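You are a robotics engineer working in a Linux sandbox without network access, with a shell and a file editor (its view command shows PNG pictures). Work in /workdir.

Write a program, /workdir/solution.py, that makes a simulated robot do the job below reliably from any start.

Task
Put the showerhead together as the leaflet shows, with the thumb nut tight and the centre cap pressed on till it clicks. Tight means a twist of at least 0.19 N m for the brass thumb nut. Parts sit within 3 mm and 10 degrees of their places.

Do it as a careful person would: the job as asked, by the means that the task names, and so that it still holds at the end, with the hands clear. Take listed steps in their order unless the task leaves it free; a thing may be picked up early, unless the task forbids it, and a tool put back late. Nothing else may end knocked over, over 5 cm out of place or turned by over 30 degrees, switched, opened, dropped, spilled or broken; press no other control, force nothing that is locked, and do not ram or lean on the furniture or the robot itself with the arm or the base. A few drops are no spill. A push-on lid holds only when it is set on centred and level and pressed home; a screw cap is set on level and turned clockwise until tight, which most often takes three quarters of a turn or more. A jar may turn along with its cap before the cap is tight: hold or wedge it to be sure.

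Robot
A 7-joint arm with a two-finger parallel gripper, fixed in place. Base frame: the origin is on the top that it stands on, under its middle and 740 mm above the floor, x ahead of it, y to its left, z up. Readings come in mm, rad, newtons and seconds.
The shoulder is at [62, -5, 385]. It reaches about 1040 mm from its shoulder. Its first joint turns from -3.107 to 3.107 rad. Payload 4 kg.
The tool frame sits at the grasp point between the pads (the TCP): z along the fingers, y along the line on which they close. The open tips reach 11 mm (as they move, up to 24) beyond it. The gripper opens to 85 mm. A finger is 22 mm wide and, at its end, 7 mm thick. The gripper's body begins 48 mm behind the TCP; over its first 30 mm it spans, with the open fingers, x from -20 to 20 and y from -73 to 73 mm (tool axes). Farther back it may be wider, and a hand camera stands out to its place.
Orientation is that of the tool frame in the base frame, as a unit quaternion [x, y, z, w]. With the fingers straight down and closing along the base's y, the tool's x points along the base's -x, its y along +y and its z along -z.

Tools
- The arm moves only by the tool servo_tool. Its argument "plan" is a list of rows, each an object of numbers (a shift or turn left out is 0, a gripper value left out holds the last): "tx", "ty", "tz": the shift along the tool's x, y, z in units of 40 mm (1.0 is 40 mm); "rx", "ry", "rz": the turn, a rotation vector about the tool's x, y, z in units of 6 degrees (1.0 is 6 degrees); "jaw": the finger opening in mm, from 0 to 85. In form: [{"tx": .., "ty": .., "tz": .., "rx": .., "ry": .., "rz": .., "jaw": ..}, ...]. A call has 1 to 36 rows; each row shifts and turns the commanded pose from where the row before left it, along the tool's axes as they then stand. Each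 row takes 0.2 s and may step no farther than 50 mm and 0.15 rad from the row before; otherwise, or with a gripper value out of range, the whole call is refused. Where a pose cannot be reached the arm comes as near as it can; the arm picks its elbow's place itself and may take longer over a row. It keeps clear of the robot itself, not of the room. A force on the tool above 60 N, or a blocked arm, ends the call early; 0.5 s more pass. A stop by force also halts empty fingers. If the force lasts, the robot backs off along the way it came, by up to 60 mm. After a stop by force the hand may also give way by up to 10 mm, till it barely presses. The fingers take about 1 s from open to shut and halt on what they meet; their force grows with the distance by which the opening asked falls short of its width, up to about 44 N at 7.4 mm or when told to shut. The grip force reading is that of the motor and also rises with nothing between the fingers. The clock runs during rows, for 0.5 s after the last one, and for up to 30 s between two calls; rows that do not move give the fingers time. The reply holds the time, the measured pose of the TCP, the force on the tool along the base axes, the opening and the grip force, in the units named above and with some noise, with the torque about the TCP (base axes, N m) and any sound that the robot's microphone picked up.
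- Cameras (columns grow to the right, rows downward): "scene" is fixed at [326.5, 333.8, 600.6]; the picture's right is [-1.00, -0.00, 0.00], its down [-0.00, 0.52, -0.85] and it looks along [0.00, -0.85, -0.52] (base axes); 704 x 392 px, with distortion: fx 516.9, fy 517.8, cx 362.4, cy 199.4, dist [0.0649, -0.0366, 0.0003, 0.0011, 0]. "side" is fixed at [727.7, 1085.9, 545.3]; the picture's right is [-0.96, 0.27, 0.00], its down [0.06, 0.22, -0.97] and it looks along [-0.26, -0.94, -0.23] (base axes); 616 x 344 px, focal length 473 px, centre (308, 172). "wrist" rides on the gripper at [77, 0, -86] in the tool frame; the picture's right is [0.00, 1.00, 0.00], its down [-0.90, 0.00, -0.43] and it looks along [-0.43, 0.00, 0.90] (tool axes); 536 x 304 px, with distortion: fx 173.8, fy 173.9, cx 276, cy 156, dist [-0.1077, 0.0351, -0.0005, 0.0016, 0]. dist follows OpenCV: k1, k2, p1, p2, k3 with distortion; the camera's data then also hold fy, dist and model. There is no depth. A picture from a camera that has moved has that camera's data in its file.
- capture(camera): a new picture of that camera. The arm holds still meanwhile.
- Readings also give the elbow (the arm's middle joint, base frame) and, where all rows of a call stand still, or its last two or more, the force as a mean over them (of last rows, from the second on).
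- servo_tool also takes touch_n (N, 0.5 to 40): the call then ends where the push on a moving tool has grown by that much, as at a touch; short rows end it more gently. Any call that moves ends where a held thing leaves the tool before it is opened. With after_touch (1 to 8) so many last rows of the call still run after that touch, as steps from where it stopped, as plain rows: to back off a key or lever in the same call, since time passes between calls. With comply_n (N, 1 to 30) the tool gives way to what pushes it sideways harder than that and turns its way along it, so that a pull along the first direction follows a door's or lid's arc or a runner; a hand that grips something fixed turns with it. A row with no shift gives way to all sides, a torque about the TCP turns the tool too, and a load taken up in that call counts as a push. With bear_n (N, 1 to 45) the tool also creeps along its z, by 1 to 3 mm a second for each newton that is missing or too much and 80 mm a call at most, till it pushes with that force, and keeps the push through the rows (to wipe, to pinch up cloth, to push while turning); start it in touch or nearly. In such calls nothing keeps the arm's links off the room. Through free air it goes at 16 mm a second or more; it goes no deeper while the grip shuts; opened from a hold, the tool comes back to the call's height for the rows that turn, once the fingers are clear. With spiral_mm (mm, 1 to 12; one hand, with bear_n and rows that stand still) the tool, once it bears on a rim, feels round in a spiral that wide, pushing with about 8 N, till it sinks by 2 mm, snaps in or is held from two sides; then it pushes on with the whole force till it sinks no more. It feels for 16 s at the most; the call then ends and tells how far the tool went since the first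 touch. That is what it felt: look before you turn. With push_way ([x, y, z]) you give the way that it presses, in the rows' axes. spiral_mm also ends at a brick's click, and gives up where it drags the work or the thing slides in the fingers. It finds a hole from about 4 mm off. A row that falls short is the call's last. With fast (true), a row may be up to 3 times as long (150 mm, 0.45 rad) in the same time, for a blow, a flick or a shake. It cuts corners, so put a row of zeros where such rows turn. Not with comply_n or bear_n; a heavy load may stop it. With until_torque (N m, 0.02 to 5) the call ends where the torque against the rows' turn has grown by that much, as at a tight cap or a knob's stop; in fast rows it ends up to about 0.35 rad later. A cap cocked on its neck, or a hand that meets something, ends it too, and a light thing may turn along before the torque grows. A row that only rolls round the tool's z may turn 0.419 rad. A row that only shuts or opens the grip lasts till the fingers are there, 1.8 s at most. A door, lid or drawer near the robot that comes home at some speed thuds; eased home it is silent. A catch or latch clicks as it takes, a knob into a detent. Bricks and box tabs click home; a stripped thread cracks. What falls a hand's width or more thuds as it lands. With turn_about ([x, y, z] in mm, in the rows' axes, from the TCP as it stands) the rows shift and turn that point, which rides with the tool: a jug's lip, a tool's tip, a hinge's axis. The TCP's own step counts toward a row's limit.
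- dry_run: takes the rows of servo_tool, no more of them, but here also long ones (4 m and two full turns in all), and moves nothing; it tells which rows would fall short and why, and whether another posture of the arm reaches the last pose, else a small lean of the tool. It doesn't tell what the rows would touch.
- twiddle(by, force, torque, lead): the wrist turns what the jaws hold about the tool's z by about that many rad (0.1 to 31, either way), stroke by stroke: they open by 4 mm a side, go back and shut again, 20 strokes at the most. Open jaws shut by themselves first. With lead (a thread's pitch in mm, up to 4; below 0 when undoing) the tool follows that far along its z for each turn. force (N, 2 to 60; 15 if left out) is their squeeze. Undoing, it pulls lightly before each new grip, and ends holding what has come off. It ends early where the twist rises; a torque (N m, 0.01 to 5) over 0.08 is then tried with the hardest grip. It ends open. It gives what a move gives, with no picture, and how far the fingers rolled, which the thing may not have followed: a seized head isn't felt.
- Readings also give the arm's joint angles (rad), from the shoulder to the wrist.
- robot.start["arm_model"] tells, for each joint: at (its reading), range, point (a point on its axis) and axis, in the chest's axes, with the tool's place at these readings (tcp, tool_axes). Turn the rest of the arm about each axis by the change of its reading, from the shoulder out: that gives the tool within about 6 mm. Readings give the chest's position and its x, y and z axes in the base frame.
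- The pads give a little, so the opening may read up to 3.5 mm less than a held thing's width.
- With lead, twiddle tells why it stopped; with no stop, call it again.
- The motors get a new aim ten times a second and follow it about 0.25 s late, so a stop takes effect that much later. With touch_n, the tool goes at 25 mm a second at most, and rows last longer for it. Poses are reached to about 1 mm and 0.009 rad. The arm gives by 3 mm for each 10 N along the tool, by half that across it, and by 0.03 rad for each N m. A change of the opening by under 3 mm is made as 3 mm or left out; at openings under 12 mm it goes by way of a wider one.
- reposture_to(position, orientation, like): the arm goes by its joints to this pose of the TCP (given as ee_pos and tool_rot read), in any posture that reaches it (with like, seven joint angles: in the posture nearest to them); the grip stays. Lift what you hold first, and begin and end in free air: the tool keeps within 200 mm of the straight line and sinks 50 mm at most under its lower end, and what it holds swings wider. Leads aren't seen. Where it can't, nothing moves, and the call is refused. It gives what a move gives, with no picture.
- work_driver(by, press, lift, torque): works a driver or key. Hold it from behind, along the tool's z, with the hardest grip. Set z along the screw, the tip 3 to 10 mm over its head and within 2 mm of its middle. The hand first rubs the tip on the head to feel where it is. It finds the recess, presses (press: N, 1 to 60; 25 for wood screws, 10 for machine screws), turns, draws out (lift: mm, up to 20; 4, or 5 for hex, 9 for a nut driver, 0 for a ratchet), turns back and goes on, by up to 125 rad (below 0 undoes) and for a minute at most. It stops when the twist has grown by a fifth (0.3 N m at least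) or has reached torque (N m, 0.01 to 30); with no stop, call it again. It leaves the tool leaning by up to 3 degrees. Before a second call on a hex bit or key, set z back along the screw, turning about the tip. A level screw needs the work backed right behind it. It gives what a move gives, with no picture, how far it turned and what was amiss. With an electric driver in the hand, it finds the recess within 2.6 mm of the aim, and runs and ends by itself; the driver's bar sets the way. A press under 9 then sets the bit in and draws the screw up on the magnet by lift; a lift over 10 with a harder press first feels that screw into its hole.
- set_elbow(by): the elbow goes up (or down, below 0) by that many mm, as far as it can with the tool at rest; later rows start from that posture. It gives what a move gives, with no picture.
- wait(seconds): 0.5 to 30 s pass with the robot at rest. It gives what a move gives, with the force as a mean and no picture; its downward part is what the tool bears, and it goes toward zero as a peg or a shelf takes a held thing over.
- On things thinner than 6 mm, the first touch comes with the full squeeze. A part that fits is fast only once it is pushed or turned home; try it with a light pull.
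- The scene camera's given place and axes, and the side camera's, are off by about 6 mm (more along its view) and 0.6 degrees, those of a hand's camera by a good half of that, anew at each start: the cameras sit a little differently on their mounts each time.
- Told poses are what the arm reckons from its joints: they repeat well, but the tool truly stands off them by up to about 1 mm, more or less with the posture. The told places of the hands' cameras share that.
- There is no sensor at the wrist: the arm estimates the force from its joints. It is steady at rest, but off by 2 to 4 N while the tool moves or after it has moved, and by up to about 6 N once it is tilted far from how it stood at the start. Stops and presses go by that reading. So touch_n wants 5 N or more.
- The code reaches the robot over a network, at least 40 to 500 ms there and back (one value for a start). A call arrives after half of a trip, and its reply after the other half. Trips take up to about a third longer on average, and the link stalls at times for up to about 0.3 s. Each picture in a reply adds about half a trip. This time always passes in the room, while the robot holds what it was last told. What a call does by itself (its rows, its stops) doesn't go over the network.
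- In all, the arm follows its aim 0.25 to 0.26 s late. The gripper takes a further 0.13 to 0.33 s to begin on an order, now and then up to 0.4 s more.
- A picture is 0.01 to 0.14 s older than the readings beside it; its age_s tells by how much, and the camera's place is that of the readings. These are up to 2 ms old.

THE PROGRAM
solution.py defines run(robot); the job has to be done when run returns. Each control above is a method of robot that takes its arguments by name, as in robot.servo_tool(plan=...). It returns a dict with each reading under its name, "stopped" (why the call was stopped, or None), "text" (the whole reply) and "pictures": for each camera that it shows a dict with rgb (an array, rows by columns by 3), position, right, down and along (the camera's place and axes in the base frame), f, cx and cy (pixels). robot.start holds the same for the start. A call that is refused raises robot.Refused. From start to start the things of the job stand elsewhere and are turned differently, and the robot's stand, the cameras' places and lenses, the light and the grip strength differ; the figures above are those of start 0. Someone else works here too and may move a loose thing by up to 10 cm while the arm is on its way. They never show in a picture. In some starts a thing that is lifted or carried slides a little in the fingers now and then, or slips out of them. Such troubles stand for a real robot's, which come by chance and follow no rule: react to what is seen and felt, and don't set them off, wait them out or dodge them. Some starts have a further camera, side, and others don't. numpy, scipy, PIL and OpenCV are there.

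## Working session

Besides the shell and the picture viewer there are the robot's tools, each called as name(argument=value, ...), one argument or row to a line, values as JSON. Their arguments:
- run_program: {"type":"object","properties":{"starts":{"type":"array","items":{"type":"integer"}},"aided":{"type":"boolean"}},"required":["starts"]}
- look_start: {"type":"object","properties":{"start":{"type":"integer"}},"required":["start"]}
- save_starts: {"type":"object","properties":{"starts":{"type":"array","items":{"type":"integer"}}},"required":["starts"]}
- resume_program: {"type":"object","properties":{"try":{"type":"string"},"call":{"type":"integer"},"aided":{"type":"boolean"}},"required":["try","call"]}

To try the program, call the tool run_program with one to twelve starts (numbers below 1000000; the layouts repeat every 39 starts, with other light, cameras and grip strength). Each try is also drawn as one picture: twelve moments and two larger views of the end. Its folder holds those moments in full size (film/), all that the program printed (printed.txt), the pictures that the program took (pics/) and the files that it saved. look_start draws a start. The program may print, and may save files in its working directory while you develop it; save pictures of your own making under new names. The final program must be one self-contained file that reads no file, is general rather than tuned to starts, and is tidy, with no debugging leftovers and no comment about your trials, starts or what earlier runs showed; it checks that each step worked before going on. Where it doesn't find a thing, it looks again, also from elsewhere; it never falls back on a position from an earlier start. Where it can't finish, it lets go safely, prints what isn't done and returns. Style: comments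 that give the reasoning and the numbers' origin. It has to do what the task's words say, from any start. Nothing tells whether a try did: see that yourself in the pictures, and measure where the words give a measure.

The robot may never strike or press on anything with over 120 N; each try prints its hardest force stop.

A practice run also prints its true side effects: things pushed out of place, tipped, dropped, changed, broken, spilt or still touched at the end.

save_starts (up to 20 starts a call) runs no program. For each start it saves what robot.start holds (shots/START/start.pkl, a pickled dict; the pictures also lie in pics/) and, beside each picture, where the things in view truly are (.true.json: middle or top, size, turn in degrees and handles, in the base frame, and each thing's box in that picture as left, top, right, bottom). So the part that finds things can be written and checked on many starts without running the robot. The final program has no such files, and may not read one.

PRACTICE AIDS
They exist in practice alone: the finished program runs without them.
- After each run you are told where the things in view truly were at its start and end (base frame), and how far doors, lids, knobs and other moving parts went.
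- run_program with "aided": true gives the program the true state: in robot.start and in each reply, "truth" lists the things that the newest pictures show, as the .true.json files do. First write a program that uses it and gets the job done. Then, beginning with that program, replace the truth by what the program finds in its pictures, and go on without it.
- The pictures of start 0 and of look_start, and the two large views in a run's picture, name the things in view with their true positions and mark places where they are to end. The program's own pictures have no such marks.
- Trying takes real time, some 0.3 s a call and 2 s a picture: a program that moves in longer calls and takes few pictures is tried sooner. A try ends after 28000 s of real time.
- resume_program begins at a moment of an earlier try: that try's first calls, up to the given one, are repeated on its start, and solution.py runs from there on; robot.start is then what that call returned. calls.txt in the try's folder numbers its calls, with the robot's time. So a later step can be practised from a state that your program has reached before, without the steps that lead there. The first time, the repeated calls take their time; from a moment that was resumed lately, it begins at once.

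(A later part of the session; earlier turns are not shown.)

```bash
cd /workdir && cat src/p3_fit.py src/p3b_models.py src/p4_arm.py
```

```text
# An outline in a thing's own frame: points, the way along it, the way out of the thing, and a mix of red, green and
# blue that is higher inside than outside (None: any change of colour will do).
Outline = namedtuple("Outline", "points along outward mix")
LIGHT = np.array([1.0, 1.0, 1.0]) / 3
YELLOW = np.array([0.5, 0.5, -1.0])


def circle(centre, radius, mix, count=48, hole=False):
    angles = (np.arange(count) + 0.5) * 2 * math.pi / count
    out = np.stack([np.cos(angles), np.sin(angles), np.zeros(count)], -1)
    return Outline(np.asarray(centre, float) + radius * out, np.cross(UP, out), -out if hole else out, mix)


def line(start, end, outward, mix, count):
    start, end = np.asarray(start, float), np.asarray(end, float)
    along = (end - start) / np.linalg.norm(end - start)
    return Outline(np.linspace(start, end, count), np.tile(along, (count, 1)), np.tile(outward, (count, 1)), mix)


def only(outline, keep):
    return Outline(outline.points[keep], outline.along[keep], outline.outward[keep], outline.mix)


def flanks(radius, low, high, eye, mix, count):
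    """The two lines at which an upright cylinder on the axis is seen edge-on."""
    distance = math.hypot(eye[0], eye[1])
    if distance < 3 * radius:
        return []
    ways = [heading(math.atan2(eye[1], eye[0]) + side * math.acos(radius / distance)) for side in (-1, 1)]
    return [line(radius * way + low * UP, radius * way + high * UP, way, mix, count) for way in ways]


def find_edges(view, outline, origin, axes, reach):
    """Search across the outline, up to reach pixels each way, for the steepest drop of its colour mix.

    Returns which points have one, the pixel found and the direction across the outline."""
    points = origin + outline.points @ axes.T
    pixels = view.project(points)
    along = view.project(points + 0.2 * outline.along @ axes.T) - pixels
    across = along[:, ::-1] * [1, -1] / (np.linalg.norm(along, axis=1, keepdims=True) + 1e-9)
    out = view.project(points + 0.2 * outline.outward @ axes.T) - pixels
    across *= np.where((across * out).sum(1, keepdims=True) < 0, -1, 1)
    steps = np.arange(-reach - 2, reach + 2.01, 0.25)
    grid = pixels[:, None] + steps[None, :, None] * across[:, None]
    taps = np.arange(-8, 9) * 0.25
    slope = -taps * np.exp(-taps ** 2 / (2 * 0.7 ** 2))
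    drop = cv2.filter2D(view.sample(view.rgb, grid), -1, (slope / slope[:8].sum())[None])[:, 8:-8]
    drop = np.sqrt((drop ** 2).mean(-1)) if outline.mix is None else drop @ outline.mix
    peak = np.argmax(drop * (1 - 0.4 * (steps[8:-8] / reach) ** 2), axis=1)
    rows = np.arange(len(peak))
    # Climb from the weighted peak to the plain one, so that the weighting does not hold the outline back.
    for _ in range(3):
        near = np.clip(peak[:, None] + [-1, 0, 1], 0, drop.shape[1] - 1)
        peak = near[rows, np.argmax(drop[rows[:, None], near], axis=1)]
    inner = np.clip(peak, 1, drop.shape[1] - 2)
    before, top, after = (drop[rows, inner + k] for k in (-1, 0, 1))
    offset = steps[8 + inner] + 0.125 * (before - after) / np.minimum(before - 2 * top + after, -1e-6)
    found = pixels + offset[:, None] * across
    # 3 grey levels is above the grain of the cameras.
    good = (peak == inner) & (top > 3) & (top > 0.25 * np.percentile(top, 75))
    visible = view.shows(pixels - 2 * across) & view.shows(pixels + 2 * across)
    return visible, visible & good & view.shows(found), found, across


Fit = namedtuple("Fit", "values share error")


def fit_outlines(views, outlines_for, place, start, spread, reaches):
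    """Move a model until its outlines lie on the edges in the views.

    place(values) gives the model's origin and axes; outlines_for(eye) gives its outlines as seen from there.
    spread says how far each value may stray from its start. Returns the values, the share of the outlines' visible
    points that lie within 0.7 pixels of an edge, and their typical miss in pixels."""
    start, spread = np.array(start, float), np.array(spread, float)
    values, share, error = start.copy(), 0.0, 9.0
    for reach in reaches:
        origin, axes = place(values)
        matches, visible_count = [], 0
        for view in views:
            parts = []
            for outline in outlines_for((view.position - origin) @ axes):
                if len(outline.points):
                    visible, good, found, across = find_edges(view, outline, origin, axes, reach)
                    visible_count += visible.sum()
                    parts.append((outline.points[good], found[good], across[good]))
            if parts:
                matches.append((view, *map(np.vstack, zip(*parts))))
        count = sum(len(match[1]) for match in matches)
        if count < 8:
            return Fit(values, 0.0, 9.0)

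        def misses(scaled):
            origin, axes = place(start + scaled * spread)
            return np.concatenate([((view.project(origin + points @ axes.T) - found) * across).sum(1)
                                   for view, points, found, across in matches] + [0.3 * scaled])

        solution = least_squares(misses, (values - start) / spread, loss="cauchy", f_scale=max(0.3, reach / 5),
                                 max_nfev=25)
        values = start + solution.x * spread
        place(values)
        miss = np.abs(solution.fun[:count])
        share, error = float((miss < 0.7).sum() / visible_count), float(np.median(miss))
    return Fit(values, share, error)


# The body in its own frame (origin on the table under the post, x along the handle), from a fit to many pictures.
SOCKET = np.array([15.7, 0.0, 39.0])
POST_TOP = 88.0
Body = namedtuple("Body", "origin yaw")


def behind_body(points, eye, stack):
    """Which points are hidden by head, post, handle, clamp, or the parts stacked on the head up to that height."""
    rays = points[:, None] + np.linspace(0.01, 0.7, 70)[None, :, None] * (eye - points[:, None])
    x, y, z = rays[..., 0], np.abs(rays[..., 1]), rays[..., 2]
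    r, risen = np.hypot(x, y), z - points[:, None, 2]
    solid = (((r < 37) & (z < 38) & (risen > 1)) | ((r < 27) & (z < 42) & (risen > 4)) | ((r < 31) & (z < stack))
             | ((r < 8.2) & (z < 54)) | ((r < 7) & (z < 74)) | ((r < 4.5) & (z < 90))
             | ((x > 20) & (x < 235) & (y < 15) & (z < 38) & (risen > 1))
             | ((x > 125) & (x < 165) & (y < 23) & (z < 42)))
    return solid.any(1)


def cradle_outlines(eye, stack=0.0):
    """The cradle's plate, 235 x 79.4 x 6 mm. Where the eye sees a side of it, the outline is that side's foot."""
    outlines = []
    for start, end, out, count in (((-42, 39.7), (187, 39.7), (0, 1), 50), ((-42, -39.7), (187, -39.7), (0, -1), 50),
                                   ((-44.7, -37), (-44.7, 37), (-1, 0), 20), ((190.4, -37), (190.4, 37), (1, 0), 14)):
        z = 0.0 if (eye[:2] - start) @ out > 0 else 6.1
        outlines.append(line((*start, z), (*end, z), (*out, 0), -LIGHT, count))
    return [only(outline, ~behind_body(outline.points, eye, stack)) for outline in outlines]


def body_outlines(eye, stack=0.0):
    """The cradle, its four screws, the limiter's socket and the post."""
    rounds = [circle((x, y, 9.6), 3.9, LIGHT, 12) for x in (-36, 180) for y in (-30.9, 30.9)]
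    rounds.append(circle(SOCKET, 6.6, -LIGHT, 32))
    outlines = [only(outline, ~behind_body(outline.points, eye, stack)) for outline in rounds]
    if not stack:
        outlines += flanks(7.8, 42, 50, eye, YELLOW, 8)
        tip, distance = circle((0, 0, POST_TOP), 3.0, YELLOW, 24), math.hypot(eye[0], eye[1])
        outlines.append(only(tip, (tip.outward[:, :2] @ eye[:2] < -0.3 * distance) & (distance > 30)))
    return outlines + cradle_outlines(eye, stack)


def upright(values):
    return np.array([values[0], values[1], 0.0]), turn(UP * values[2])


# For each colour, the mix that sets it off best from table, rack and cradle.
MIXES = {"green": np.array([-1.0, 1.0, 0.0]), "orange": np.array([1.0, -1.0, 0.0]), "brass": YELLOW,
         "blue": np.array([-1.0, 0.0, 1.0]), "white": np.array([-0.4, 0.0, 1.0]), "black": -LIGHT,
         "chrome": np.array([-0.5, 0.0, 1.0])}
BORES = {LIMITER: 1.75, CHAMBER: 6.4, NUT: 4.0}


def wall(radius, height, eye, mix, hole=False):
    """Where a round wall ends in the picture: at its top rim where the wall is hidden, else at its foot."""
    top, foot = (circle((0, 0, z), radius, mix, int(24 + 2 * radius), hole) for z in (height, 0))
    faces_eye = ((eye - top.points) * top.outward).sum(1) > 0
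    return [only(top, ~faces_eye), only(foot, faces_eye)]


def silhouette(part, eye):
    mix = MIXES[part.colour]
    outlines = wall(part.radius, part.height, eye, mix)
    if part.height > 6:
        outlines += flanks(part.radius, 2, part.height - 2, eye, mix, int(part.height / 3))
    return outlines + (wall(25.0, part.height, eye, mix, hole=True) if part is SEAL else [])


def sharp_outlines(part, eye):
    """The edges that shadows and reflections shift least. The plate mirrors light and dark things alike, and the sides
    of the dull-coloured parts fade into their own shadows, so that only their top rims and bores can be trusted."""
    if part in (SEAL, ROTOR, MAT):
        return silhouette(part, eye)
    if part is PLATE:
        return wall(part.radius, part.height, eye, None)
    outlines = [circle((0, 0, part.height), part.radius, None, int(24 + 2 * part.radius))]
    return outlines + ([circle((0, 0, part.height), BORES[part], LIGHT, 24, hole=True)] if part in BORES else [])


def fit_part(view, part, foot, spread=(5, 5, 0.01), coarse=(5, 3)):
    """The middle of a level part's foot: roughly by its colour, then by its sharp edges."""
    def place(values):
        return values, np.eye(3)

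    foot = fit_outlines([view], lambda eye: silhouette(part, eye), place, foot, spread, coarse).values
    return fit_outlines([view], lambda eye: sharp_outlines(part, eye), place, foot, spread, (2.5, 1.5))


def quarter_heading(view, part, foot, axes=np.eye(3)):
    """Heading (mod 90 degrees) of the mat's four nozzle groups or the plate's four windows, and how clear it is.

    They face the flats of the square hole. Their heading is the phase of the fourth harmonic on a ring."""
    angles = np.radians(np.arange(0, 360, 2.0))
    ways = np.stack([np.cos(angles), np.sin(angles), 0 * angles], -1)
    radii, z = (np.arange(17.0, 25.1), 7.0) if part is MAT else (np.arange(18.0, 23.1), 3.0)
    pixels = view.project(foot + (radii[:, None, None] * ways + z * UP) @ axes.T)
    values = view.sample(view.rgb, pixels) @ (-LIGHT if part is MAT else -MIXES["chrome"])
    seen = view.shows(pixels).all(0)
    if seen.sum() < 60:
        return 0.0, 0.0
    waves = [f(k * angles[seen]) for k in (4, 1) for f in (np.cos, np.sin)] + [np.ones(seen.sum())]
    profile = values.mean(0)[seen]
    weights = np.linalg.lstsq(np.array(waves).T, profile, rcond=None)[0]
    rest = profile - np.array(waves[2:]).T @ weights[2:]
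    return math.atan2(weights[1], weights[0]) / 4, math.hypot(*weights[:2]) / (math.sqrt(2) * rest.std() + 1e-6)


# A hand pose: the TCP, the heading of the camera's side of the hand, and how far the fingers lean towards it.
# The lean turns about the line on which the fingers close, so the pads stay upright and a held part level.
Pose = namedtuple("Pose", "point yaw lean")
SHOULDER = np.array([60.0, 0.0, 385.0])
STILL = [{"tx": 0.0}]
# The wrist camera's told place and axes (right, down, along) in the tool's frame.
CAMERA = np.array([77.0, 0.0, -86.0])
CAMERA_AXES = np.array([[0.0, 1.0, 0.0], [-0.9024, 0.0, -0.4311], [-0.4311, 0.0, 0.9024]]).T


def tool_axes(yaw, lean):
    return turn(UP * yaw) @ np.diag([1.0, -1.0, -1.0]) @ turn([0.0, lean, 0.0])


def azimuth(point):
    return math.atan2(point[1] - ARM_AXIS[1], point[0] - ARM_AXIS[0])


def raised(pose, by):
    return pose._replace(point=pose.point + by * UP)


def wrist_of(pose):
    return pose.point - 310 * (math.sin(pose.lean) * heading(pose.yaw) - math.cos(pose.lean) * UP)


def wrist_turn(pose):
    """About what the last joint reads at this pose: 0 with the camera on the far side of the hand."""
    return wrap(pose.yaw - azimuth(wrist_of(pose)))


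def reachable(pose):
    """The wrist can be 243 to 735 mm from the shoulder and turn 175 degrees each way; near those ends it is clumsy."""
    return 275 < np.linalg.norm(wrist_of(pose) - SHOULDER) < 718 and abs(wrist_turn(pose)) < rad(140)


class Arm:
    """Moves the hand between poses and keeps track of the commanded pose, the aim, from which all rows count.

    The TCP's readings and the wrist camera's told place differ by a steady shift of about a millimetre, which is more
    than the play of the parts on the post. That skew is averaged over the pictures and added to the readings."""

    def __init__(self, robot):
        self.robot = robot
        self.mount, self.skew, self.pictures, self.reports = np.zeros(6), np.zeros(3), 0, ""
        self.read(robot.start)
        self.take_aim()

    def read(self, reply):
        self.reply, self.joints = reply, reply["joint angles"]
        self.point = np.array(reply["ee_pos"], float) + self.skew
        self.axes = Rotation.from_quat(reply["tool_rot"]).as_matrix()
        self.opening = float(reply["gripper_width"])
        self.reports += reply["text"]

    def reported(self, *words):
        """Whether a reply since the last grip has told of one of these."""
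        return any(word in self.reports for word in words)

    def take_aim(self):
        """After a stop the arm is commanded to be where it stands."""
        yaw = math.atan2(self.axes[0, 1], -self.axes[1, 1])
        self.aim, self.aim_axes = Pose(self.point, yaw, math.asin(self.axes[:, 2] @ heading(yaw))), self.axes

    def shift_aim(self, by):
        self.aim = self.aim._replace(point=self.aim.point + by)

    def rows(self, goal, step):
        """Rows in a straight line to the goal. The yaw goes the way round that keeps the last joint off its ends."""
        start = self.aim
        swing = wrap(azimuth(wrist_of(goal)) - azimuth(wrist_of(start)))
        spin = wrap(goal.yaw - start.yaw)
        if abs(spin - swing) > rad(20):
            spin = wrap(self.joints[6] + spin - swing) - self.joints[6] + swing
        angle = math.hypot(spin, goal.lean - start.lean)
        count = max(1, math.ceil(max(np.linalg.norm(goal.point - start.point) / step, angle / 0.13)))
        rows, point, axes = [], start.point, self.aim_axes
        for share in np.arange(1, count + 1) / count:
            next_point = start.point + share * (goal.point - start.point)
            next_axes = tool_axes(start.yaw + share * spin, start.lean + share * (goal.lean - start.lean))
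            shift = axes.T @ (next_point - point) / 40
            twist = Rotation.from_matrix(axes.T @ next_axes).as_rotvec() / rad(6)
            rows.append(dict(zip(("tx", "ty", "tz", "rx", "ry", "rz"), map(float, [*shift, *twist]))))
            point, axes = next_point, next_axes
        return rows

    def servo(self, rows, **options):
        """Run the rows; True if they ran to their end."""
        for first in range(0, len(rows), 36):
            self.read(self.robot.servo_tool(plan=rows[first:first + 36], **options))
            if self.reply["stopped"]:
                self.take_aim()
                return False
        return True

    def go(self, goal, step=40.0, jaw=None, **options):
        rows = self.rows(goal, step)
        if jaw is not None:
            rows[0]["jaw"] = float(jaw)
        if not self.servo(rows, **options):
            return False
        self.aim, self.aim_axes = goal, tool_axes(goal.yaw, goal.lean)
        return True

    def move(self, goal, step=40.0, jaw=None):
        """A move through free air. Where it ends tells where the aim truly is: a small miss is half due to chance, a
        large one means that the aim was lost track of, and the move is made again."""
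        for _ in range(3):
            if not self.go(goal, step, jaw):
                raise Miss(f"the arm was stopped ({self.reply['stopped']})")
            askew = Rotation.from_matrix(self.axes.T @ self.aim_axes).magnitude()
            if np.linalg.norm(self.point - goal.point) < 2.5 and askew < 0.02:
                self.shift_aim((self.point - goal.point) / 2)
                return
            self.servo(STILL * 2)
            self.take_aim()
        raise Miss("the arm does not reach its pose")

    def rise(self, z):
        if self.aim.point[2] < z - 5:
            self.move(self.aim._replace(point=at_height(self.aim.point, z)), step=30)

    def travel(self, goal, z, jaw=None, step=40.0):
        """Up to height z if lower, across to above the goal, and to the goal."""
        self.rise(z)
        if goal.point[2] < z - 5:
            self.move(goal._replace(point=at_height(goal.point, z)), step, jaw)
        self.move(goal, step, jaw)

    def sink(self, goal, push=8.0, step=4.0):
        """Down to a pose below the hand (True), or until the push has grown by so many newtons (False)."""
        start = self.aim
        if self.go(goal, step, touch_n=push):
            return True
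        if "touch" in self.reply["stopped"] or "as was asked" in self.reply["stopped"]:
            # A touch leaves the aim on its line, which is known better than the readings of a hand that is held up.
            share = np.clip((start.point[2] - self.point[2]) / (start.point[2] - goal.point[2]), 0, 1)
            self.aim = goal._replace(point=start.point + share * (goal.point - start.point))
            self.aim_axes = tool_axes(goal.yaw, goal.lean)
        return False

    def roll(self, angle, step=0.4, **options):
        """Turn about the tool's axis, clockwise from above."""
        count = math.ceil(abs(angle) / step)
        if not self.servo([{"rz": angle / count / rad(6)}] * count, **options):
            return False
        self.aim = self.aim._replace(yaw=self.aim.yaw - angle)
        self.aim_axes = self.aim_axes @ turn(UP * angle)
        return True

    def set_jaw(self, opening):
        self.servo([{"jaw": float(opening)}] + STILL * 2)

    def unfold(self):
        """Bent over backwards, or with its upper arm twisted, the arm runs into the ends of its joints. It is then put
        in the plain posture, with the elbow up, at a height where even a dip of 50 mm clears the leaflet."""
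        if self.joints[1] < 0 or abs(self.joints[2]) > 1.4:
            self.rise(360.0)
            yaw = azimuth(self.point)
            self.read(self.robot.reposture_to(
                position=(ARM_AXIS + 450 * heading(yaw) + 360 * UP).tolist(), like=[yaw, 0.4, 0.0, 1.55, 0.0, 1.2, 0.0],
                orientation=Rotation.from_matrix(tool_axes(yaw, 0.0)).as_quat().tolist()))
            self.take_aim()

    def look(self, camera="wrist"):
        return self.view_of(self.robot.capture(camera=camera)["pictures"][camera], camera)

    def view_of(self, picture, camera):
        view = View(picture)
        if camera == "wrist":
            axes = view.told_axes @ CAMERA_AXES.T
            view.tool = (view.told_position - axes @ CAMERA, axes)
            view.remount(self.mount)
            view.mask_hand(self.opening)
            self.pictures += 1
            change = (view.tool[0] - self.point) / self.pictures
            self.skew, self.point = self.skew + change, self.point + change
            self.shift_aim(change)
        view.tint = table_tint(view)
        view.classes = colour_classes(view)
        return view
```

```bash
cd /workdir && cat src/p5_plan.py; cat dev/b.sh dev/trace.py dev/sh.py dev/lib.py dev/s.py dev/f.sh
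```

```text
# TCP heights. At HIGH the hand clears everything on the table (the leaflet is 237 mm tall); at LOW it clears the body
# and, over any place in front of the leaflet, the leaflet too.
HIGH, LOW = 290.0, 150.0
LEANS = np.radians([0, 4, -4, 8, -8, 12, -12, 16, -16, 20, -20, 24, -24, 28, 32, 36, 40])
YAWS = np.radians(np.arange(0, 360, 5))
# The seal gives way to any grip from outside, but holds on to fingers that are spread inside it.
SEAL_GRIP, SEAL_FREE = 38.0, 24.0

# A part in the hand: its foot in the tool's frame, where a picture put that foot, the opening read, how the part's
# square hole stands to the hand's yaw, and the pose at which it was taken.
Hold = namedtuple("Hold", "part foot seen width quarter taken")


def viewpoint(target, z, slants):
    """A pose at height z from which the camera looks at the target as steeply as it can, with the line of sight between
    these two angles to the tool's axis. The picture ends at 16 degrees, and the fingers begin at -35."""
    yaw = azimuth(target)
    for lean in LEANS:
        camera = tool_axes(yaw, lean) @ CAMERA
        sight = np.clip(0.0, lean + rad(slants[0]), lean + rad(slants[1]))
        ahead = camera @ heading(yaw) + (z + camera[2] - target[2]) * math.tan(sight)
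        pose = Pose(at_height(target - ahead * heading(yaw), z), yaw, lean)
        if reachable(pose):
            return pose
    return None


def tips_at(point, yaw, lean, opening):
    """The pose that puts the point midway between the finger tips."""
    return Pose(point - tip_reach(opening) * tool_axes(yaw, lean)[:, 2], yaw, lean)


def grip_pose(part, foot, yaw, lean):
    """A leaning finger ends in a slanting edge, 22 mm long. Its low corner has to clear the table, so a part that lies
    there is taken nearer to that corner. The limiter is taken 3.5 mm further from it than the edge's middle, since its
    socket is too near the post for a finger on that side."""
    slope, half = abs(math.tan(lean)), 11 * math.cos(lean)
    if part is LIMITER:
        lowest, span = part.depth, half + 3.5
    else:
        lowest = 0.8 - foot[2]
        span = float(np.clip((part.depth + 1 - lowest) / max(slope, 1e-6), 5.0, half))
    depth = max(part.depth, lowest + span * slope) + (half - span) * slope
    tips = foot + (half - span) * (1 if lean > 0 else -1) * heading(yaw) + depth * UP
    return tips_at(tips, yaw, lean, SEAL_GRIP if part is SEAL else 2 * part.radius)


def hand_points(opening):
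    """Points on the outside of finger tips, links, camera and the box opposite to it, in the tool's frame."""
    half, tip = opening / 2, tip_reach(opening)
    return np.vstack([box_corners((-13, 0, 13), (-half - 10, -half - 4, half + 4, half + 10), (tip - 3, tip - 14)),
                      box_corners((-16, 0, 16), (-half - 20, half + 20), (tip - 24,)),
                      box_corners((-22, 0, 22), (-half - 34, half + 34), (tip - 45,)),
                      box_corners((60, 80, 100), (-22, 0, 22), (-66,)),
                      box_corners((-60,), (-25, 0, 25), (-60,))])


def clear_ground(view, part, foot):
    """The pixels that show table, rack or the part itself."""
    rims = np.vstack([circle(foot + z * UP, part.radius + 2, LIGHT).points for z in (0.0, part.height)])
    outline = cv2.convexHull(np.round(view.project(rims)).astype(np.int32))
    return cv2.fillConvexPoly(view.classes["ground"].copy(), outline, 1.0)


def crowding(views, grounds, pose, opening):
    """How many of the hand's points may be inside something: a point is free if some view shows ground behind it."""
    points = pose.point + hand_points(opening) @ tool_axes(pose.yaw, pose.lean).T
    free = np.max([view.sample(ground, view.project(points)) for view, ground in zip(views, grounds)], axis=0)
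    return float((1 - free).sum())


def choose_grip(part, foot, opening, views, tried):
    """The grip that is least crowded, then least leaning, then easiest on the wrist, and unlike those that failed."""
    options, grounds = [], [clear_ground(view, part, foot) for view in views]
    for yaw in YAWS:
        for lean in LEANS:
            pose = grip_pose(part, foot, yaw, lean)
            if reachable(pose) and reachable(raised(pose, 60)):
                cost = crowding(views, grounds, pose, opening) + abs(lean) / rad(4) + abs(wrist_turn(pose)) / rad(60)
                cost += sum(8 * max(math.cos(2 * (yaw - old)), 0) for old in tried)
                options.append((cost, pose))
                break
    if not options:
        raise Trouble(f"the {part.name} is out of reach")
    return min(options, key=lambda option: option[0])[1]


def carrying(hold, foot, yaw):
    """The pose that brings the held part's foot to this point."""
    return Pose(foot - tool_axes(yaw, hold.taken.lean) @ hold.foot, yaw, hold.taken.lean)


def free_opening(part):
    return SEAL_FREE if part is SEAL else 2 * part.radius + 13


def table_places(views):
    """Places within reach, some 250 mm apart, where a picture shows bare table."""
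    places = np.array([ARM_AXIS + reach * heading(angle) for reach, step in ((380, 36), (640, 24))
                       for angle in np.radians(np.arange(-120, 121, step))])
    return places[np.max([view.sample(view.classes["table"], view.project(places)) for view in views], axis=0) > 0.5]
cd /workdir; cat src/p*.py dev/trace.py "$@" > solution.py; python3 -c "import ast;ast.parse(open('solution.py').read())"; python3 -m pyflakes solution.py 2>/dev/null


# ---------------- development tracing
import pickle, traceback, functools
np.set_printoptions(precision=2, suppress=True, linewidth=220)
LOG = open('log.txt', 'w')
DEPTH = [0]
SHOTS = []
CTX = {'part': None, 'stack': [], 'job': None}
def log(*a):
    print(' ' * DEPTH[0] + ' '.join(str(x) for x in a), file=LOG); LOG.flush()
def brief(x):
    if isinstance(x, Part): return x.name
    if isinstance(x, View): return 'view'
    if isinstance(x, Pose): return f'P({x.point},{math.degrees(wrap(x.yaw)):.0f},{math.degrees(x.lean):.0f})'
    if isinstance(x, Fit): return f'Fit({x.values},{x.share:.2f},{x.error:.2f})'
    if isinstance(x, (list, tuple)): return '[' + ','.join(brief(y) for y in x[:6]) + ']'
    if isinstance(x, (float, np.floating)): return f'{x:.2f}'
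    if callable(x): return 'fn'
    return str(x)
def traced(f, name, args=True):
    @functools.wraps(f)
    def g(*a, **k):
        shown = [x for x in a if not isinstance(x, (Job, Arm))]
        if name == 'fit': CTX['part'] = a[1]
        if isinstance(a[0], Job): CTX['job'] = a[0]
        if args: log('>', name, *map(brief, shown), k or '')
        DEPTH[0] += 1; CTX['stack'].append(name)
        try:
            r = f(*a, **k)
        except Exception as e:
            DEPTH[0] -= 1; CTX['stack'].pop(); log('! ', name, repr(e)); raise
        DEPTH[0] -= 1; CTX['stack'].pop()
        if r is not None: log('<', name, brief(r))
        return r
    return g
for n, f in list(vars(Job).items()):
    if callable(f) and n not in ('__init__', 'guesses', 'off_body', 'seat_of', 'look_at', 'holding', 'survey', 'look_down'):
        setattr(Job, n, traced(f, n, n not in ('spot', 'foot_height', 'placing_yaw')))
for n in ('fit_part', 'choose_grip', 'quarter_heading'):
    globals()[n] = traced(globals()[n], n, False)
class Spy:
    def __init__(s, r): s.r = r; s.start = r.start; s.Refused = r.Refused; s.n = 0; s.last = r.start
    def __getattr__(s, name):
        def call(**k):
            l = getattr(s.r, name)(**k); s.n += 1
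            if name == 'capture':
                job, part = CTX['job'], CTX['part']
                t = [x for x in l.get('truth') or [] if part and part.name in x['name']]
                pic = l['pictures'][k['camera']]
                SHOTS.append(dict(call=s.n, camera=k['camera'], part=part and part.name, stack=list(CTX['stack']), truth=l.get('truth'),
                    pic={a: b for a, b in pic.items()}, point=job.arm.point, axes=job.arm.axes, opening=job.arm.opening, mount=job.arm.mount,
                    origin=job.origin, yaw=job.yaw, hold=job.hold and (job.hold.foot, job.hold.seen, job.hold.taken.lean)))
                msg = ''
                if t:
                    t = t[0]; foot = np.array([*t['centre'][:2], t['foot_top_z'][0]])
                    msg = f"truth {foot} yaw {t['yaw']} tilt {t['tilt']}" + (f' inhand {(foot - job.arm.point) @ job.arm.axes - job.hold.foot} skew {job.arm.skew}' if job.hold else '')
                log(f'#{s.n} shot{len(SHOTS) - 1}', k['camera'], msg)
            elif 'ee_pos' in l:
                s.last = l
                extra = [x for x in l['text'].split('\n') if x.split(':')[0] not in ('time', 'ee_pos', 'tool_rot', 'wrist_force', 'wrist_torque', 'gripper_width', 'gripper_force', 'joint angles', 'elbow', "joints allow a turn about the tool's z of", 'chest position', 'chest axes', 'mean force')]
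                o = {a: b for a, b in k.items() if a not in ('plan', 'push_way', 'position', 'orientation', 'like')}; extra = [x.replace('; the commanded pose is now the measured one', '; c=m').replace('the force on the tool changed by as much as was asked', 'touch') for x in extra]
                log(f"#{s.n} t{l['time']:.0f} {name[:5]}{len(k.get('plan', []))}", np.array(l['ee_pos']) + (CTX['job'].arm.skew if CTX['job'] else 0), 'F', np.array(l['wrist_force']), 'Tz', l['wrist_torque'][2], 'w', l['gripper_width'], 'g', l['gripper_force'], f"J3 {l['joint angles'][2]:.2f} J7 {l['joint angles'][6]:.2f} e{l['elbow'][2]:.0f}", o or '', extra or '')
            return l
        return call
_run = run
def run(robot):
    try:
        spy = Spy(robot); _run(spy)
        if CTX['job'].origin is not None:
            job = CTX['job']; job.look_down(job.origin + 60 * UP); log('END', job.origin, job.yaw, job.arm.mount, job.arm.skew)
    except Exception:
        log(traceback.format_exc()); raise
    finally:
        pickle.dump(SHOTS, open('shots.pkl', 'wb'))
exec(open('/workdir/dev/lib.py').read())
def shots(run):
    S=pickle.load(open(run+'/shots.pkl','rb'))
    for s in S:
        if s['camera']=='wrist':
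            p=s['pic']; u,_,vt=np.linalg.svd(np.array([p['right'],p['down'],p['along']]).T@CAMR_.T); s['axes0'],s['point0']=s['axes'],s['point']
            s['axes']=u@vt; s['point']=np.array(p['position'])-s['axes']@np.array([77,0,-86.])
    return S
def mk(s,classes=True,mount=None):
    v=View(s['pic']); v.tool=(s['point'],s['axes']) if s['camera']=='wrist' else None
    if v.tool: v.remount(s['mount'] if mount is None else mount); v.mask_hand(s['opening'])
    if classes: v.tint=table_tint(v); v.classes=colour_classes(v)
    return v
def partof(s): return [p for p in PARTS if p.name==s['part']][0]
def truth(s,name=None):
    t=[x for x in s['truth'] or [] if (name or s['part']) in x['name']]
    return (np.array([*t[0]['centre'][:2],t[0]['foot_top_z'][0]]),t[0]) if t else (None,None)
def draw(v,outs,o,A,h,size=340):
    px=v.project(o); x0,y0=px[0]-h,px[1]-h; k=size/(2*h)
    M=np.array([[k,0,-(x0)*k],[0,k,-(y0)*k]]); im=cv2.warpAffine(vis.gain(v.rgb),M,(size,size),flags=cv2.INTER_CUBIC)
    for ol in outs:
        if len(ol.points):
            for p in v.project(o+ol.points@A.T): cv2.circle(im,(int(round((p[0]-x0)*k)),int(round((p[1]-y0)*k))),1,(255,0,255),-1)
    return im
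import glob,sys,json,pickle,time
sys.path.insert(0,'/workdir/dev')
import vis
exec(''.join(open(f).read() for f in sorted(glob.glob('/workdir/src/p*.py'))))
np.set_printoptions(precision=2,suppress=True,linewidth=200)
CAMR_=np.array([[0,1,0],[-0.9024,0,-0.4311],[-0.4311,0,0.9024]]).T
def mkview(path,opening=85.,tint=None):
    p=vis.load(path)
    tool=None
    if 'wrist' in path:
        Rc=np.array([p['right'],p['down'],p['along']]).T; R=Rc@CAMR_.T; u,_,vt=np.linalg.svd(R); R=u@vt
        tool=(p['position']-R@np.array([77,0,-86.]),R)
    v=View(p); v.tool=tool
    if tool: v.mask_hand(opening)
    v.tint=table_tint(v) if tint is None else tint; v.classes=colour_classes(v)
    return v
import sys,re,glob,os
for run in sorted(sum([glob.glob('/workdir/runs/'+a+'*') for a in sys.argv[1:]],[])):
    L=open(run+'/log.txt').read().split('\n'); print('==',os.path.basename(run),open(run+'/printed.txt').read().strip()[-150:])
    cur=None; rows=[]; stack=[]
    for l in L:
        t=l.strip()
        if l.startswith('> fit '): rows.append([t.split()[-1][:4]+':']); cur=rows[-1]; hops=0
        if cur is None:
            if t.startswith('!') or 'repos' in t: print('  ',t[:150])
            continue
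        if t.startswith('< choose_grip'): m=re.search(r',(-?\d+)\)',t); cur.append('G'+(m.group(1) if m.group(1) not in('0','-0') else ''))
        elif t.startswith('< foot_height'): cur.append('%.1f'%float(t.split()[-1]))
        elif t.startswith('< feel_top'): cur.append('top%+.1f'%float(t.split()[-1]))
        elif t.startswith('< screw_down'): cur.append('screw'+t.split()[-1][0])
        elif t.startswith('> take_again'): cur.append('AGAIN')
        elif t.startswith('> flip') or t.startswith('> stand') or t.startswith('> nudge'): cur.append(t.split()[1].upper())
        elif t.startswith('> see_held'): stack=['s']
        elif t.startswith('#') and 'inhand' in t and stack:
            v=[float(x) for x in re.search(r'inhand \[(.*?)\]',t).group(1).split()]; tilt=re.search(r'tilt (\d+)',t).group(1)
            if max(map(abs,v[::2]))>2.6 or int(tilt)>3: cur.append('inh(%.1f,%.1f,%.1f t%s)'%(*v,tilt))
            stack=[]
        elif t.startswith('!') and re.match(r'! +(fetch|bring|lower|fit|take_again|put_back|feel_top|screw_down) ',t): cur.append('!'+re.sub(r'.*(Miss|Trouble)\(.','',t)[-52:-2].replace('the ','').replace('; commanded pose is now measured one','')+'!')
        elif t.startswith('#') and 'heard' in t: cur.append('<'+re.search(r'heard: ([a-z ]*)',t).group(1)[:14]+'>')
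        elif t.startswith('#') and 'repos' in t: cur.append('REPOS')
        elif t.startswith('#') and re.search(r'shot\d+ (scene|side)',t): cur.append('c')
        if t.startswith('#') and 'left the tool' in t: cur.append('LEFT'+t.split()[0])
        if t.startswith('Traceback'): cur.append('CRASH')
    print('   '+' | '.join(' '.join(r) for r in rows))
# usage: f.sh run from-pattern nlines
grep -v "< spot \[\]" /workdir/runs/$1/log.txt | sed -n "/$2/,\$p" | head -${3:-60} | sed -E 's/ +/ /g; s/\[ /[/g' | cut -c1-${4:-200}
```

```bash
cd /workdir && cat src/p6_job.py
```

```text
# Poses for measuring the camera's mount: turn from the azimuth (degrees), distance back from the post and height (mm).
CALIBRATION = ((0, 60, 130), (-90, 60, 130), (-90, 0, 130), (0, 0, 130), (90, 0, 130), (90, 60, 130))
# Where a part that catches is tried next: mm along and across the hand's yaw, and degrees of twist. The play is about
# 0.7 mm and 5 degrees each way. The fingers centre a part across the hand, so it is mostly off along it.
HOPS = ((0, 0, 0), (1.2, 0, 0), (-1.2, 0, 0), (0, 0, 6), (0, 0, -6), (0, 1, 0), (0, -1, 0), (2.4, 0, 0), (-2.4, 0, 0),
        (1, 0, 6), (-1, 0, 6), (1, 0, -6), (-1, 0, -6), (3.6, 0, 0), (-3.6, 0, 0))
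THREAD_START = 79.1
OVER_POST = 130.0


class Job:
    def __init__(self, robot):
        self.arm = Arm(robot)
        self.cameras = [name for name in robot.start["pictures"] if name != "wrist"]
        self.overviews = [self.arm.view_of(picture, name) for name, picture in robot.start["pictures"].items()]
        self.origin, self.yaw = None, None
        self.hold = None
        self.last_seen = {}

    # ---- Finding things

    def look_at(self, target, z, slants):
        pose = viewpoint(target, z, slants)
        if pose is None:
            return None
        self.arm.travel(pose, z, jaw=85)
        return self.arm.look()

    def survey(self, target):
        self.arm.unfold()
        return self.look_at(target, HIGH, (-15, -15))

    def look_down(self, target):
        return self.look_at(target, LOW, (-20, 3))

    def guesses(self, spot, first=()):
        """Places worth a look: where spot(view) points in the pictures at hand, then in new ones, then all over the
        table, with more pictures from the fixed cameras, for which the arm may have been in the way."""
        visited = list(first)

        def best_of(views):
            places = []
            for found in sorted((found for view in views for found in spot(view)), key=lambda found: -found[0]):
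                if len(places) < 2 and all(np.linalg.norm((found[1] - place)[:2]) > 70 for place in visited):
                    places.append(found[1])
                    visited.append(found[1])
            return places

        yield from first
        yield from best_of(self.overviews)
        yield from best_of([self.arm.look(name) for name in self.cameras])
        for number, place in enumerate(table_places(self.overviews)):
            yield place
            if number % 3 == 0:
                yield from best_of([self.arm.look(name) for name in self.cameras])

    def find_body(self):
        """Find the body, and on its cradle measure how the wrist camera sits on its mount."""
        for guess in self.guesses(lambda view: spot_body(view, ARM_AXIS, 950)):
            view = self.survey(guess)
            for _, point, yaw in spot_body(view, guess, 400) if view else []:
                fit = fit_outlines([view], cradle_outlines, upright, [*point[:2], yaw], [30, 30, 0.2], [10, 6, 3, 2])
                if fit.share > 0.6 and self.calibrate(view, fit.values):
                    self.overviews.append(view)
                    return
        raise Trouble("the body was not found")

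    def calibrate(self, first, values):
        """The cradle stands still while the hand turns over it, so a fit to all views also gives the camera's mount."""
        post, views = at_height(values, 0.0), [first]
        for degrees, back, z in CALIBRATION:
            yaw = azimuth(post) + rad(degrees)
            self.arm.travel(Pose(at_height(post - back * heading(yaw), z), yaw, 0.0), z)
            views.append(self.arm.look())

        def place(values):
            for view in views:
                view.remount(values[3:])
            return upright(values)

        fit = fit_outlines(views, body_outlines, place, [*values, *np.zeros(6)],
                           [10, 10, 0.1, 3, 3, 4, 0.006, 0.006, 0.006], [7, 5, 3, 2, 2])
        if fit.share < 0.7:
            return False
        self.origin, self.yaw, self.arm.mount = at_height(fit.values, 0.0), fit.values[2], fit.values[3:]
        return True

    def off_body(self, point):
        """How far a point is from the line that runs from the post to the handle's end."""
        offset, along = at_height(point, 0.0) - self.origin, heading(self.yaw)
        return float(np.linalg.norm(offset - np.clip(offset @ along, 0, 235) * along))

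    def spot(self, view, part, middle, half):
        return [found for found in spot_part(view, part, middle, half) if self.off_body(found[1]) > 20]

    def locate(self, part):
        """The middle of the part's foot, and the views of it. It is measured from straight above, where neither its
        height nor the blur of its outline shifts it."""
        first = [self.last_seen[part]] if part in self.last_seen else []
        for guess in self.guesses(lambda view: self.spot(view, part, ARM_AXIS, 950), first):
            high = self.survey(guess)
            for _, point in self.spot(high, part, guess, 290)[:2] if high else []:
                for _ in range(3):
                    low = self.look_down(point)
                    found = self.spot(low, part, point, 150) if low else []
                    if not found:
                        break
                    if np.linalg.norm((found[0][1] - point)[:2]) > 25:
                        point = found[0][1]
                        continue
                    fit = max((fit_part(low, part, at_height(found[0][1], z), (10, 10, 0.01)) for z in {0.0, part.rest}),
                              key=lambda fit: fit.share - fit.error)
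                    if fit.share > 0.6:
                        self.last_seen[part] = fit.values
                        self.overviews[len(self.cameras) + 2:] = [high]
                        return fit.values, [high, low]
                    break
        raise Trouble(f"the {part.name} was not found")

    # ---- Taking a part

    def fetch(self, part, tried):
        """Find the part, see from close by that it is still there, and take it."""
        foot, views = self.locate(part)
        pose = choose_grip(part, foot, free_opening(part), views, tried)
        self.arm.travel(raised(pose, 45), LOW, jaw=free_opening(part))
        view = self.arm.look()
        fit = fit_part(view, part, foot)
        if fit.share < 0.4 or np.linalg.norm(fit.values - foot) > 3:
            raise Miss(f"the {part.name} is no longer where it was")
        tried.append(pose.yaw)
        self.grip(part, foot, pose, quarter_heading(view, part, foot)[0] if part in (MAT, PLATE) else 0.0)

    def grip(self, part, foot, pose, quarter):
        arm = self.arm
        arm.move(raised(pose, part.height + 8), step=15)
        if not arm.sink(pose, step=5) and arm.point[2] > pose.point[2] + 2:
            raise Miss(f"the fingers met something at the {part.name}")
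        if abs(arm.point[2] - pose.point[2]) > 0.7:
            arm.go(raised(arm.aim, 0.7 * (pose.point[2] - arm.point[2])))
        arm.reports = ""
        arm.set_jaw(SEAL_GRIP if part is SEAL else 0.0)
        held = (foot - arm.point) @ arm.axes * [1, 0, 1]
        self.hold = Hold(part, held, held, arm.opening, quarter - pose.yaw, pose)
        if part is not SEAL and abs(arm.opening - 2 * part.radius) > 3.5:
            self.release()
            raise Miss(f"the {part.name} is not between the fingers")
        self.hold = self.hold._replace(seen=self.see_held()[0])

    def see_held(self):
        """Where a picture puts the held part's foot in the tool's frame, and how well it matches."""
        view = self.arm.look()
        point, axes = view.tool
        fit = fit_part(view, self.hold.part, point + axes @ self.hold.foot, coarse=())
        return (fit.values - point) @ axes, fit.share

    def holding(self):
        arm, hold = self.arm, self.hold
        return hold is not None and abs(arm.opening - hold.width) < 3 and not arm.reported("left the tool")

    # ---- Fitting it

    def seat_of(self, part):
        return at_height(self.origin + (SOCKET[0] * heading(self.yaw) if part is LIMITER else 0.0), part.seat)

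    def placing_yaw(self):
        """Of the yaws that suit the held part, the reachable one that is easiest on the wrist."""
        hold = self.hold
        if hold.part is LIMITER:
            # The wide side of the grip goes towards the handle, as far as the wrist can turn.
            outward = azimuth(self.origin)
            return outward + np.clip(wrap(self.yaw + math.pi * (hold.taken.lean > 0) - outward), -rad(168), rad(168))
        if hold.part is SEAL:
            # The fingers stand inside the ring, to either side of the limiter.
            yaws = self.yaw + np.radians([0, 180])
        elif hold.part in (MAT, PLATE):
            yaws = self.yaw - hold.quarter + np.radians([0, 90, 180, 270])
        else:
            yaws = YAWS
        poses = [carrying(hold, self.seat_of(hold.part), yaw) for yaw in yaws]
        return min(poses, key=lambda pose: abs(wrist_turn(pose)) + 10 * (not reachable(pose))).yaw

    def bring(self):
        """Carry the held part to above its seat, with a look at it on the way."""
        arm, part = self.arm, self.hold.part
        yaw, above = self.placing_yaw(), at_height(self.seat_of(part), POST_TOP + 10)
        # Seen from the camera, the part stands out against the table 70 mm behind it: keep that off the cradle.
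        stops = [above + 70 * heading(angle) for angle in YAWS[::3]]
        stop = max(stops, key=lambda point: min(self.off_body(point - 70 * heading(yaw)), 100)
                   - 0.1 * np.linalg.norm(point - arm.point) - 1000 * (not reachable(carrying(self.hold, point, yaw))))
        pose = carrying(self.hold, stop, yaw)
        arm.move(raised(arm.aim, 15), step=8)
        arm.travel(pose, pose.point[2], step=30)
        self.check_hold()
        arm.move(carrying(self.hold, above, yaw), step=25)

    def check_hold(self):
        part = self.hold.part
        if not self.holding():
            raise Miss(f"the {part.name} slipped out")
        seen, share = self.see_held()

    def foot_height(self):
        return (self.arm.point + self.arm.axes @ self.hold.foot)[2]

    def feel_down(self, seat, yaw, near, caught=None):
        """Lower the held part towards its seat. Where it catches, lift it a little and try beside that place; where it
        then goes further and catches again, begin anew from there. Returns how far above the seat it ends."""
        arm, hold = self.arm, self.hold
        for along, across, twist in HOPS[caught is not None:]:
            if twist and hold.part not in (MAT, PLATE):
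                continue
            pose = carrying(hold, seat + turn(UP * yaw) @ [along, across, 0], yaw + rad(twist))
            if caught is not None:
                arm.go(raised(arm.aim, 2.0))
            arm.go(pose._replace(point=at_height(pose.point, arm.aim.point[2])))
            arm.sink(raised(pose, -6))
            if not self.holding():
                raise Miss(f"the {hold.part.name} slipped out")
            gap = self.foot_height() - seat[2]
            if gap < near:
                return gap
            if caught is not None and gap < caught - 2:
                return self.feel_down(seat + turn(UP * yaw) @ [along, across, 0], pose.yaw, near, gap)
            caught = gap if caught is None else caught
        return gap

    def lower(self):
        """Thread the held part down the post until it rests on its seat, and let it go."""
        part = self.hold.part
        seat = at_height(self.seat_of(part), THREAD_START if part is NUT else part.seat)
        # With limiter and seal the tips come down on the head a little before the part is home; it drops the rest.
        near = 4.5 if part in (LIMITER, SEAL) else 1.8
        if self.feel_down(seat, self.placing_yaw(), near) > 7:
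            raise Miss(f"the {part.name} does not go down to its seat")
        if part is CAP:
            self.arm.sink(raised(self.arm.aim, -16), push=22.0, step=2.0)
        self.release()

    def release(self):
        arm, part = self.arm, self.hold.part
        self.hold = None
        if part is SEAL:
            # Closing fingers reach further, so the hand first makes room for that.
            arm.go(raised(arm.aim, 1.5))
            arm.set_jaw(SEAL_FREE + 2)
        else:
            arm.set_jaw(min(arm.opening + 10, 85))
        arm.go(raised(arm.aim, 15), step=6)
        arm.rise(OVER_POST)

    def put_back(self):
        """Set a part that is still in the hand down where it was taken."""
        arm, hold = self.arm, self.hold
        if self.holding():
            arm.travel(raised(hold.taken, 15), OVER_POST + 10, step=25)
            arm.sink(raised(hold.taken, -3))
            self.release()
        elif hold:
            self.last_seen[hold.part], self.hold = at_height(arm.point, 0.0), None
        arm.rise(LOW)

    def feel_top(self, part, push=10.0):
        """Press the part home with the finger tips; returns how far its top then stands above where it belongs."""
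        arm = self.arm
        top = self.seat_of(part) + part.height * UP + (6.5 * heading(self.yaw) if part is LIMITER else 0.0)
        pose = min((tips_at(top, yaw, 0.0, part.feel) for yaw in (self.yaw, self.yaw + math.pi)),
                   key=lambda pose: abs(wrap(pose.yaw - arm.aim.yaw)) + 10 * (not reachable(pose)))
        arm.travel(pose._replace(point=at_height(pose.point, OVER_POST)), OVER_POST, jaw=part.feel)
        arm.sink(raised(pose, -12), push)
        height = arm.point[2] - tip_reach(arm.opening)
        arm.rise(OVER_POST + 5)
        return height - top[2]

    def take_again(self, part, excess):
        """Take a part that stands too high on the post, to lower it once more."""
        foot = self.seat_of(part) + excess * UP
        quarter = quarter_heading(self.look_down(foot), part, foot)[0] if part in (MAT, PLATE) else 0.0
        yaw = self.yaw + (math.pi if part is not LIMITER and math.cos(self.yaw - azimuth(foot)) < 0 else 0.0)
        pose = grip_pose(part, foot, yaw, 0.0)
        self.arm.travel(raised(pose, OVER_POST - pose.point[2]), OVER_POST, jaw=free_opening(part))
        self.grip(part, foot, pose, quarter)
        self.arm.go(raised(self.arm.aim, 4), step=4)

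    def screw_down(self):
        """Run the nut down its thread in strokes, with a light grip, and tighten it with the hardest. The torque that
        the arm reads wanders by 0.2 N m in a quick stroke, so the nut counts as tight only after slow strokes."""
        arm, stroke = self.arm, rad(220)
        pose = tips_at(at_height(self.origin, NUT.seat + NUT.depth + 1.5), azimuth(self.origin) + stroke / 2, 0.0, 26.0)
        arm.travel(pose, OVER_POST, jaw=38)
        stops = 0
        for _ in range(22):
            arm.set_jaw(0 if stops else 21)
            if abs(arm.opening - 2 * NUT.radius) > 3:
                arm.set_jaw(38)
                break
            arm.go(raised(arm.aim, -1.0))
            free = arm.roll(stroke, step=0.1 if stops else 0.4, until_torque=0.3 if stops else 0.2)
            stops = 0 if free else stops + 1
            arm.set_jaw(38)
            if stops == 3:
                break
            if free:
                arm.roll(-stroke)
            arm.move(pose)
        arm.rise(OVER_POST)
        return stops == 3

    def fit(self, part):
        """Put one part in its place, and make sure that it is there."""
        arm, tried, excess = self.arm, [], -math.inf
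        for _ in range(8):
            try:
                if excess < -HOME:
                    self.fetch(part, tried)
                    self.bring()
                    self.lower()
                elif part not in (NUT, CAP):
                    self.take_again(part, excess)
                    self.lower()
            except Miss:
                over_head = self.hold and np.linalg.norm((arm.point - self.origin)[:2]) < 45
                self.put_back()
                if not over_head:
                    continue
            tight = part is not NUT or self.screw_down()
            excess = self.feel_top(part, 25.0 if part is CAP else 10.0)
            if excess > HOME:
                excess = self.feel_top(part, 15.0)
            if abs(excess) < HOME and tight and (part is not CAP or arm.reported("snap", "click")):
                return
        raise Trouble(f"the {part.name} could not be fitted")


HOME = 2.0


def run(robot):
    job, todo = Job(robot), list(PARTS)
    try:
        job.find_body()
        while todo:
            job.fit(todo[0])
            todo.pop(0)
        print("The showerhead is put together.")
    except (Trouble, robot.Refused) as trouble:
        print(f"Stopped: {trouble}. Not fitted: {', '.join(part.name for part in todo)}.")
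    try:
        job.put_back()
    except (Trouble, robot.Refused) as trouble:
        print(f"The hand could not be withdrawn: {trouble}.")
```

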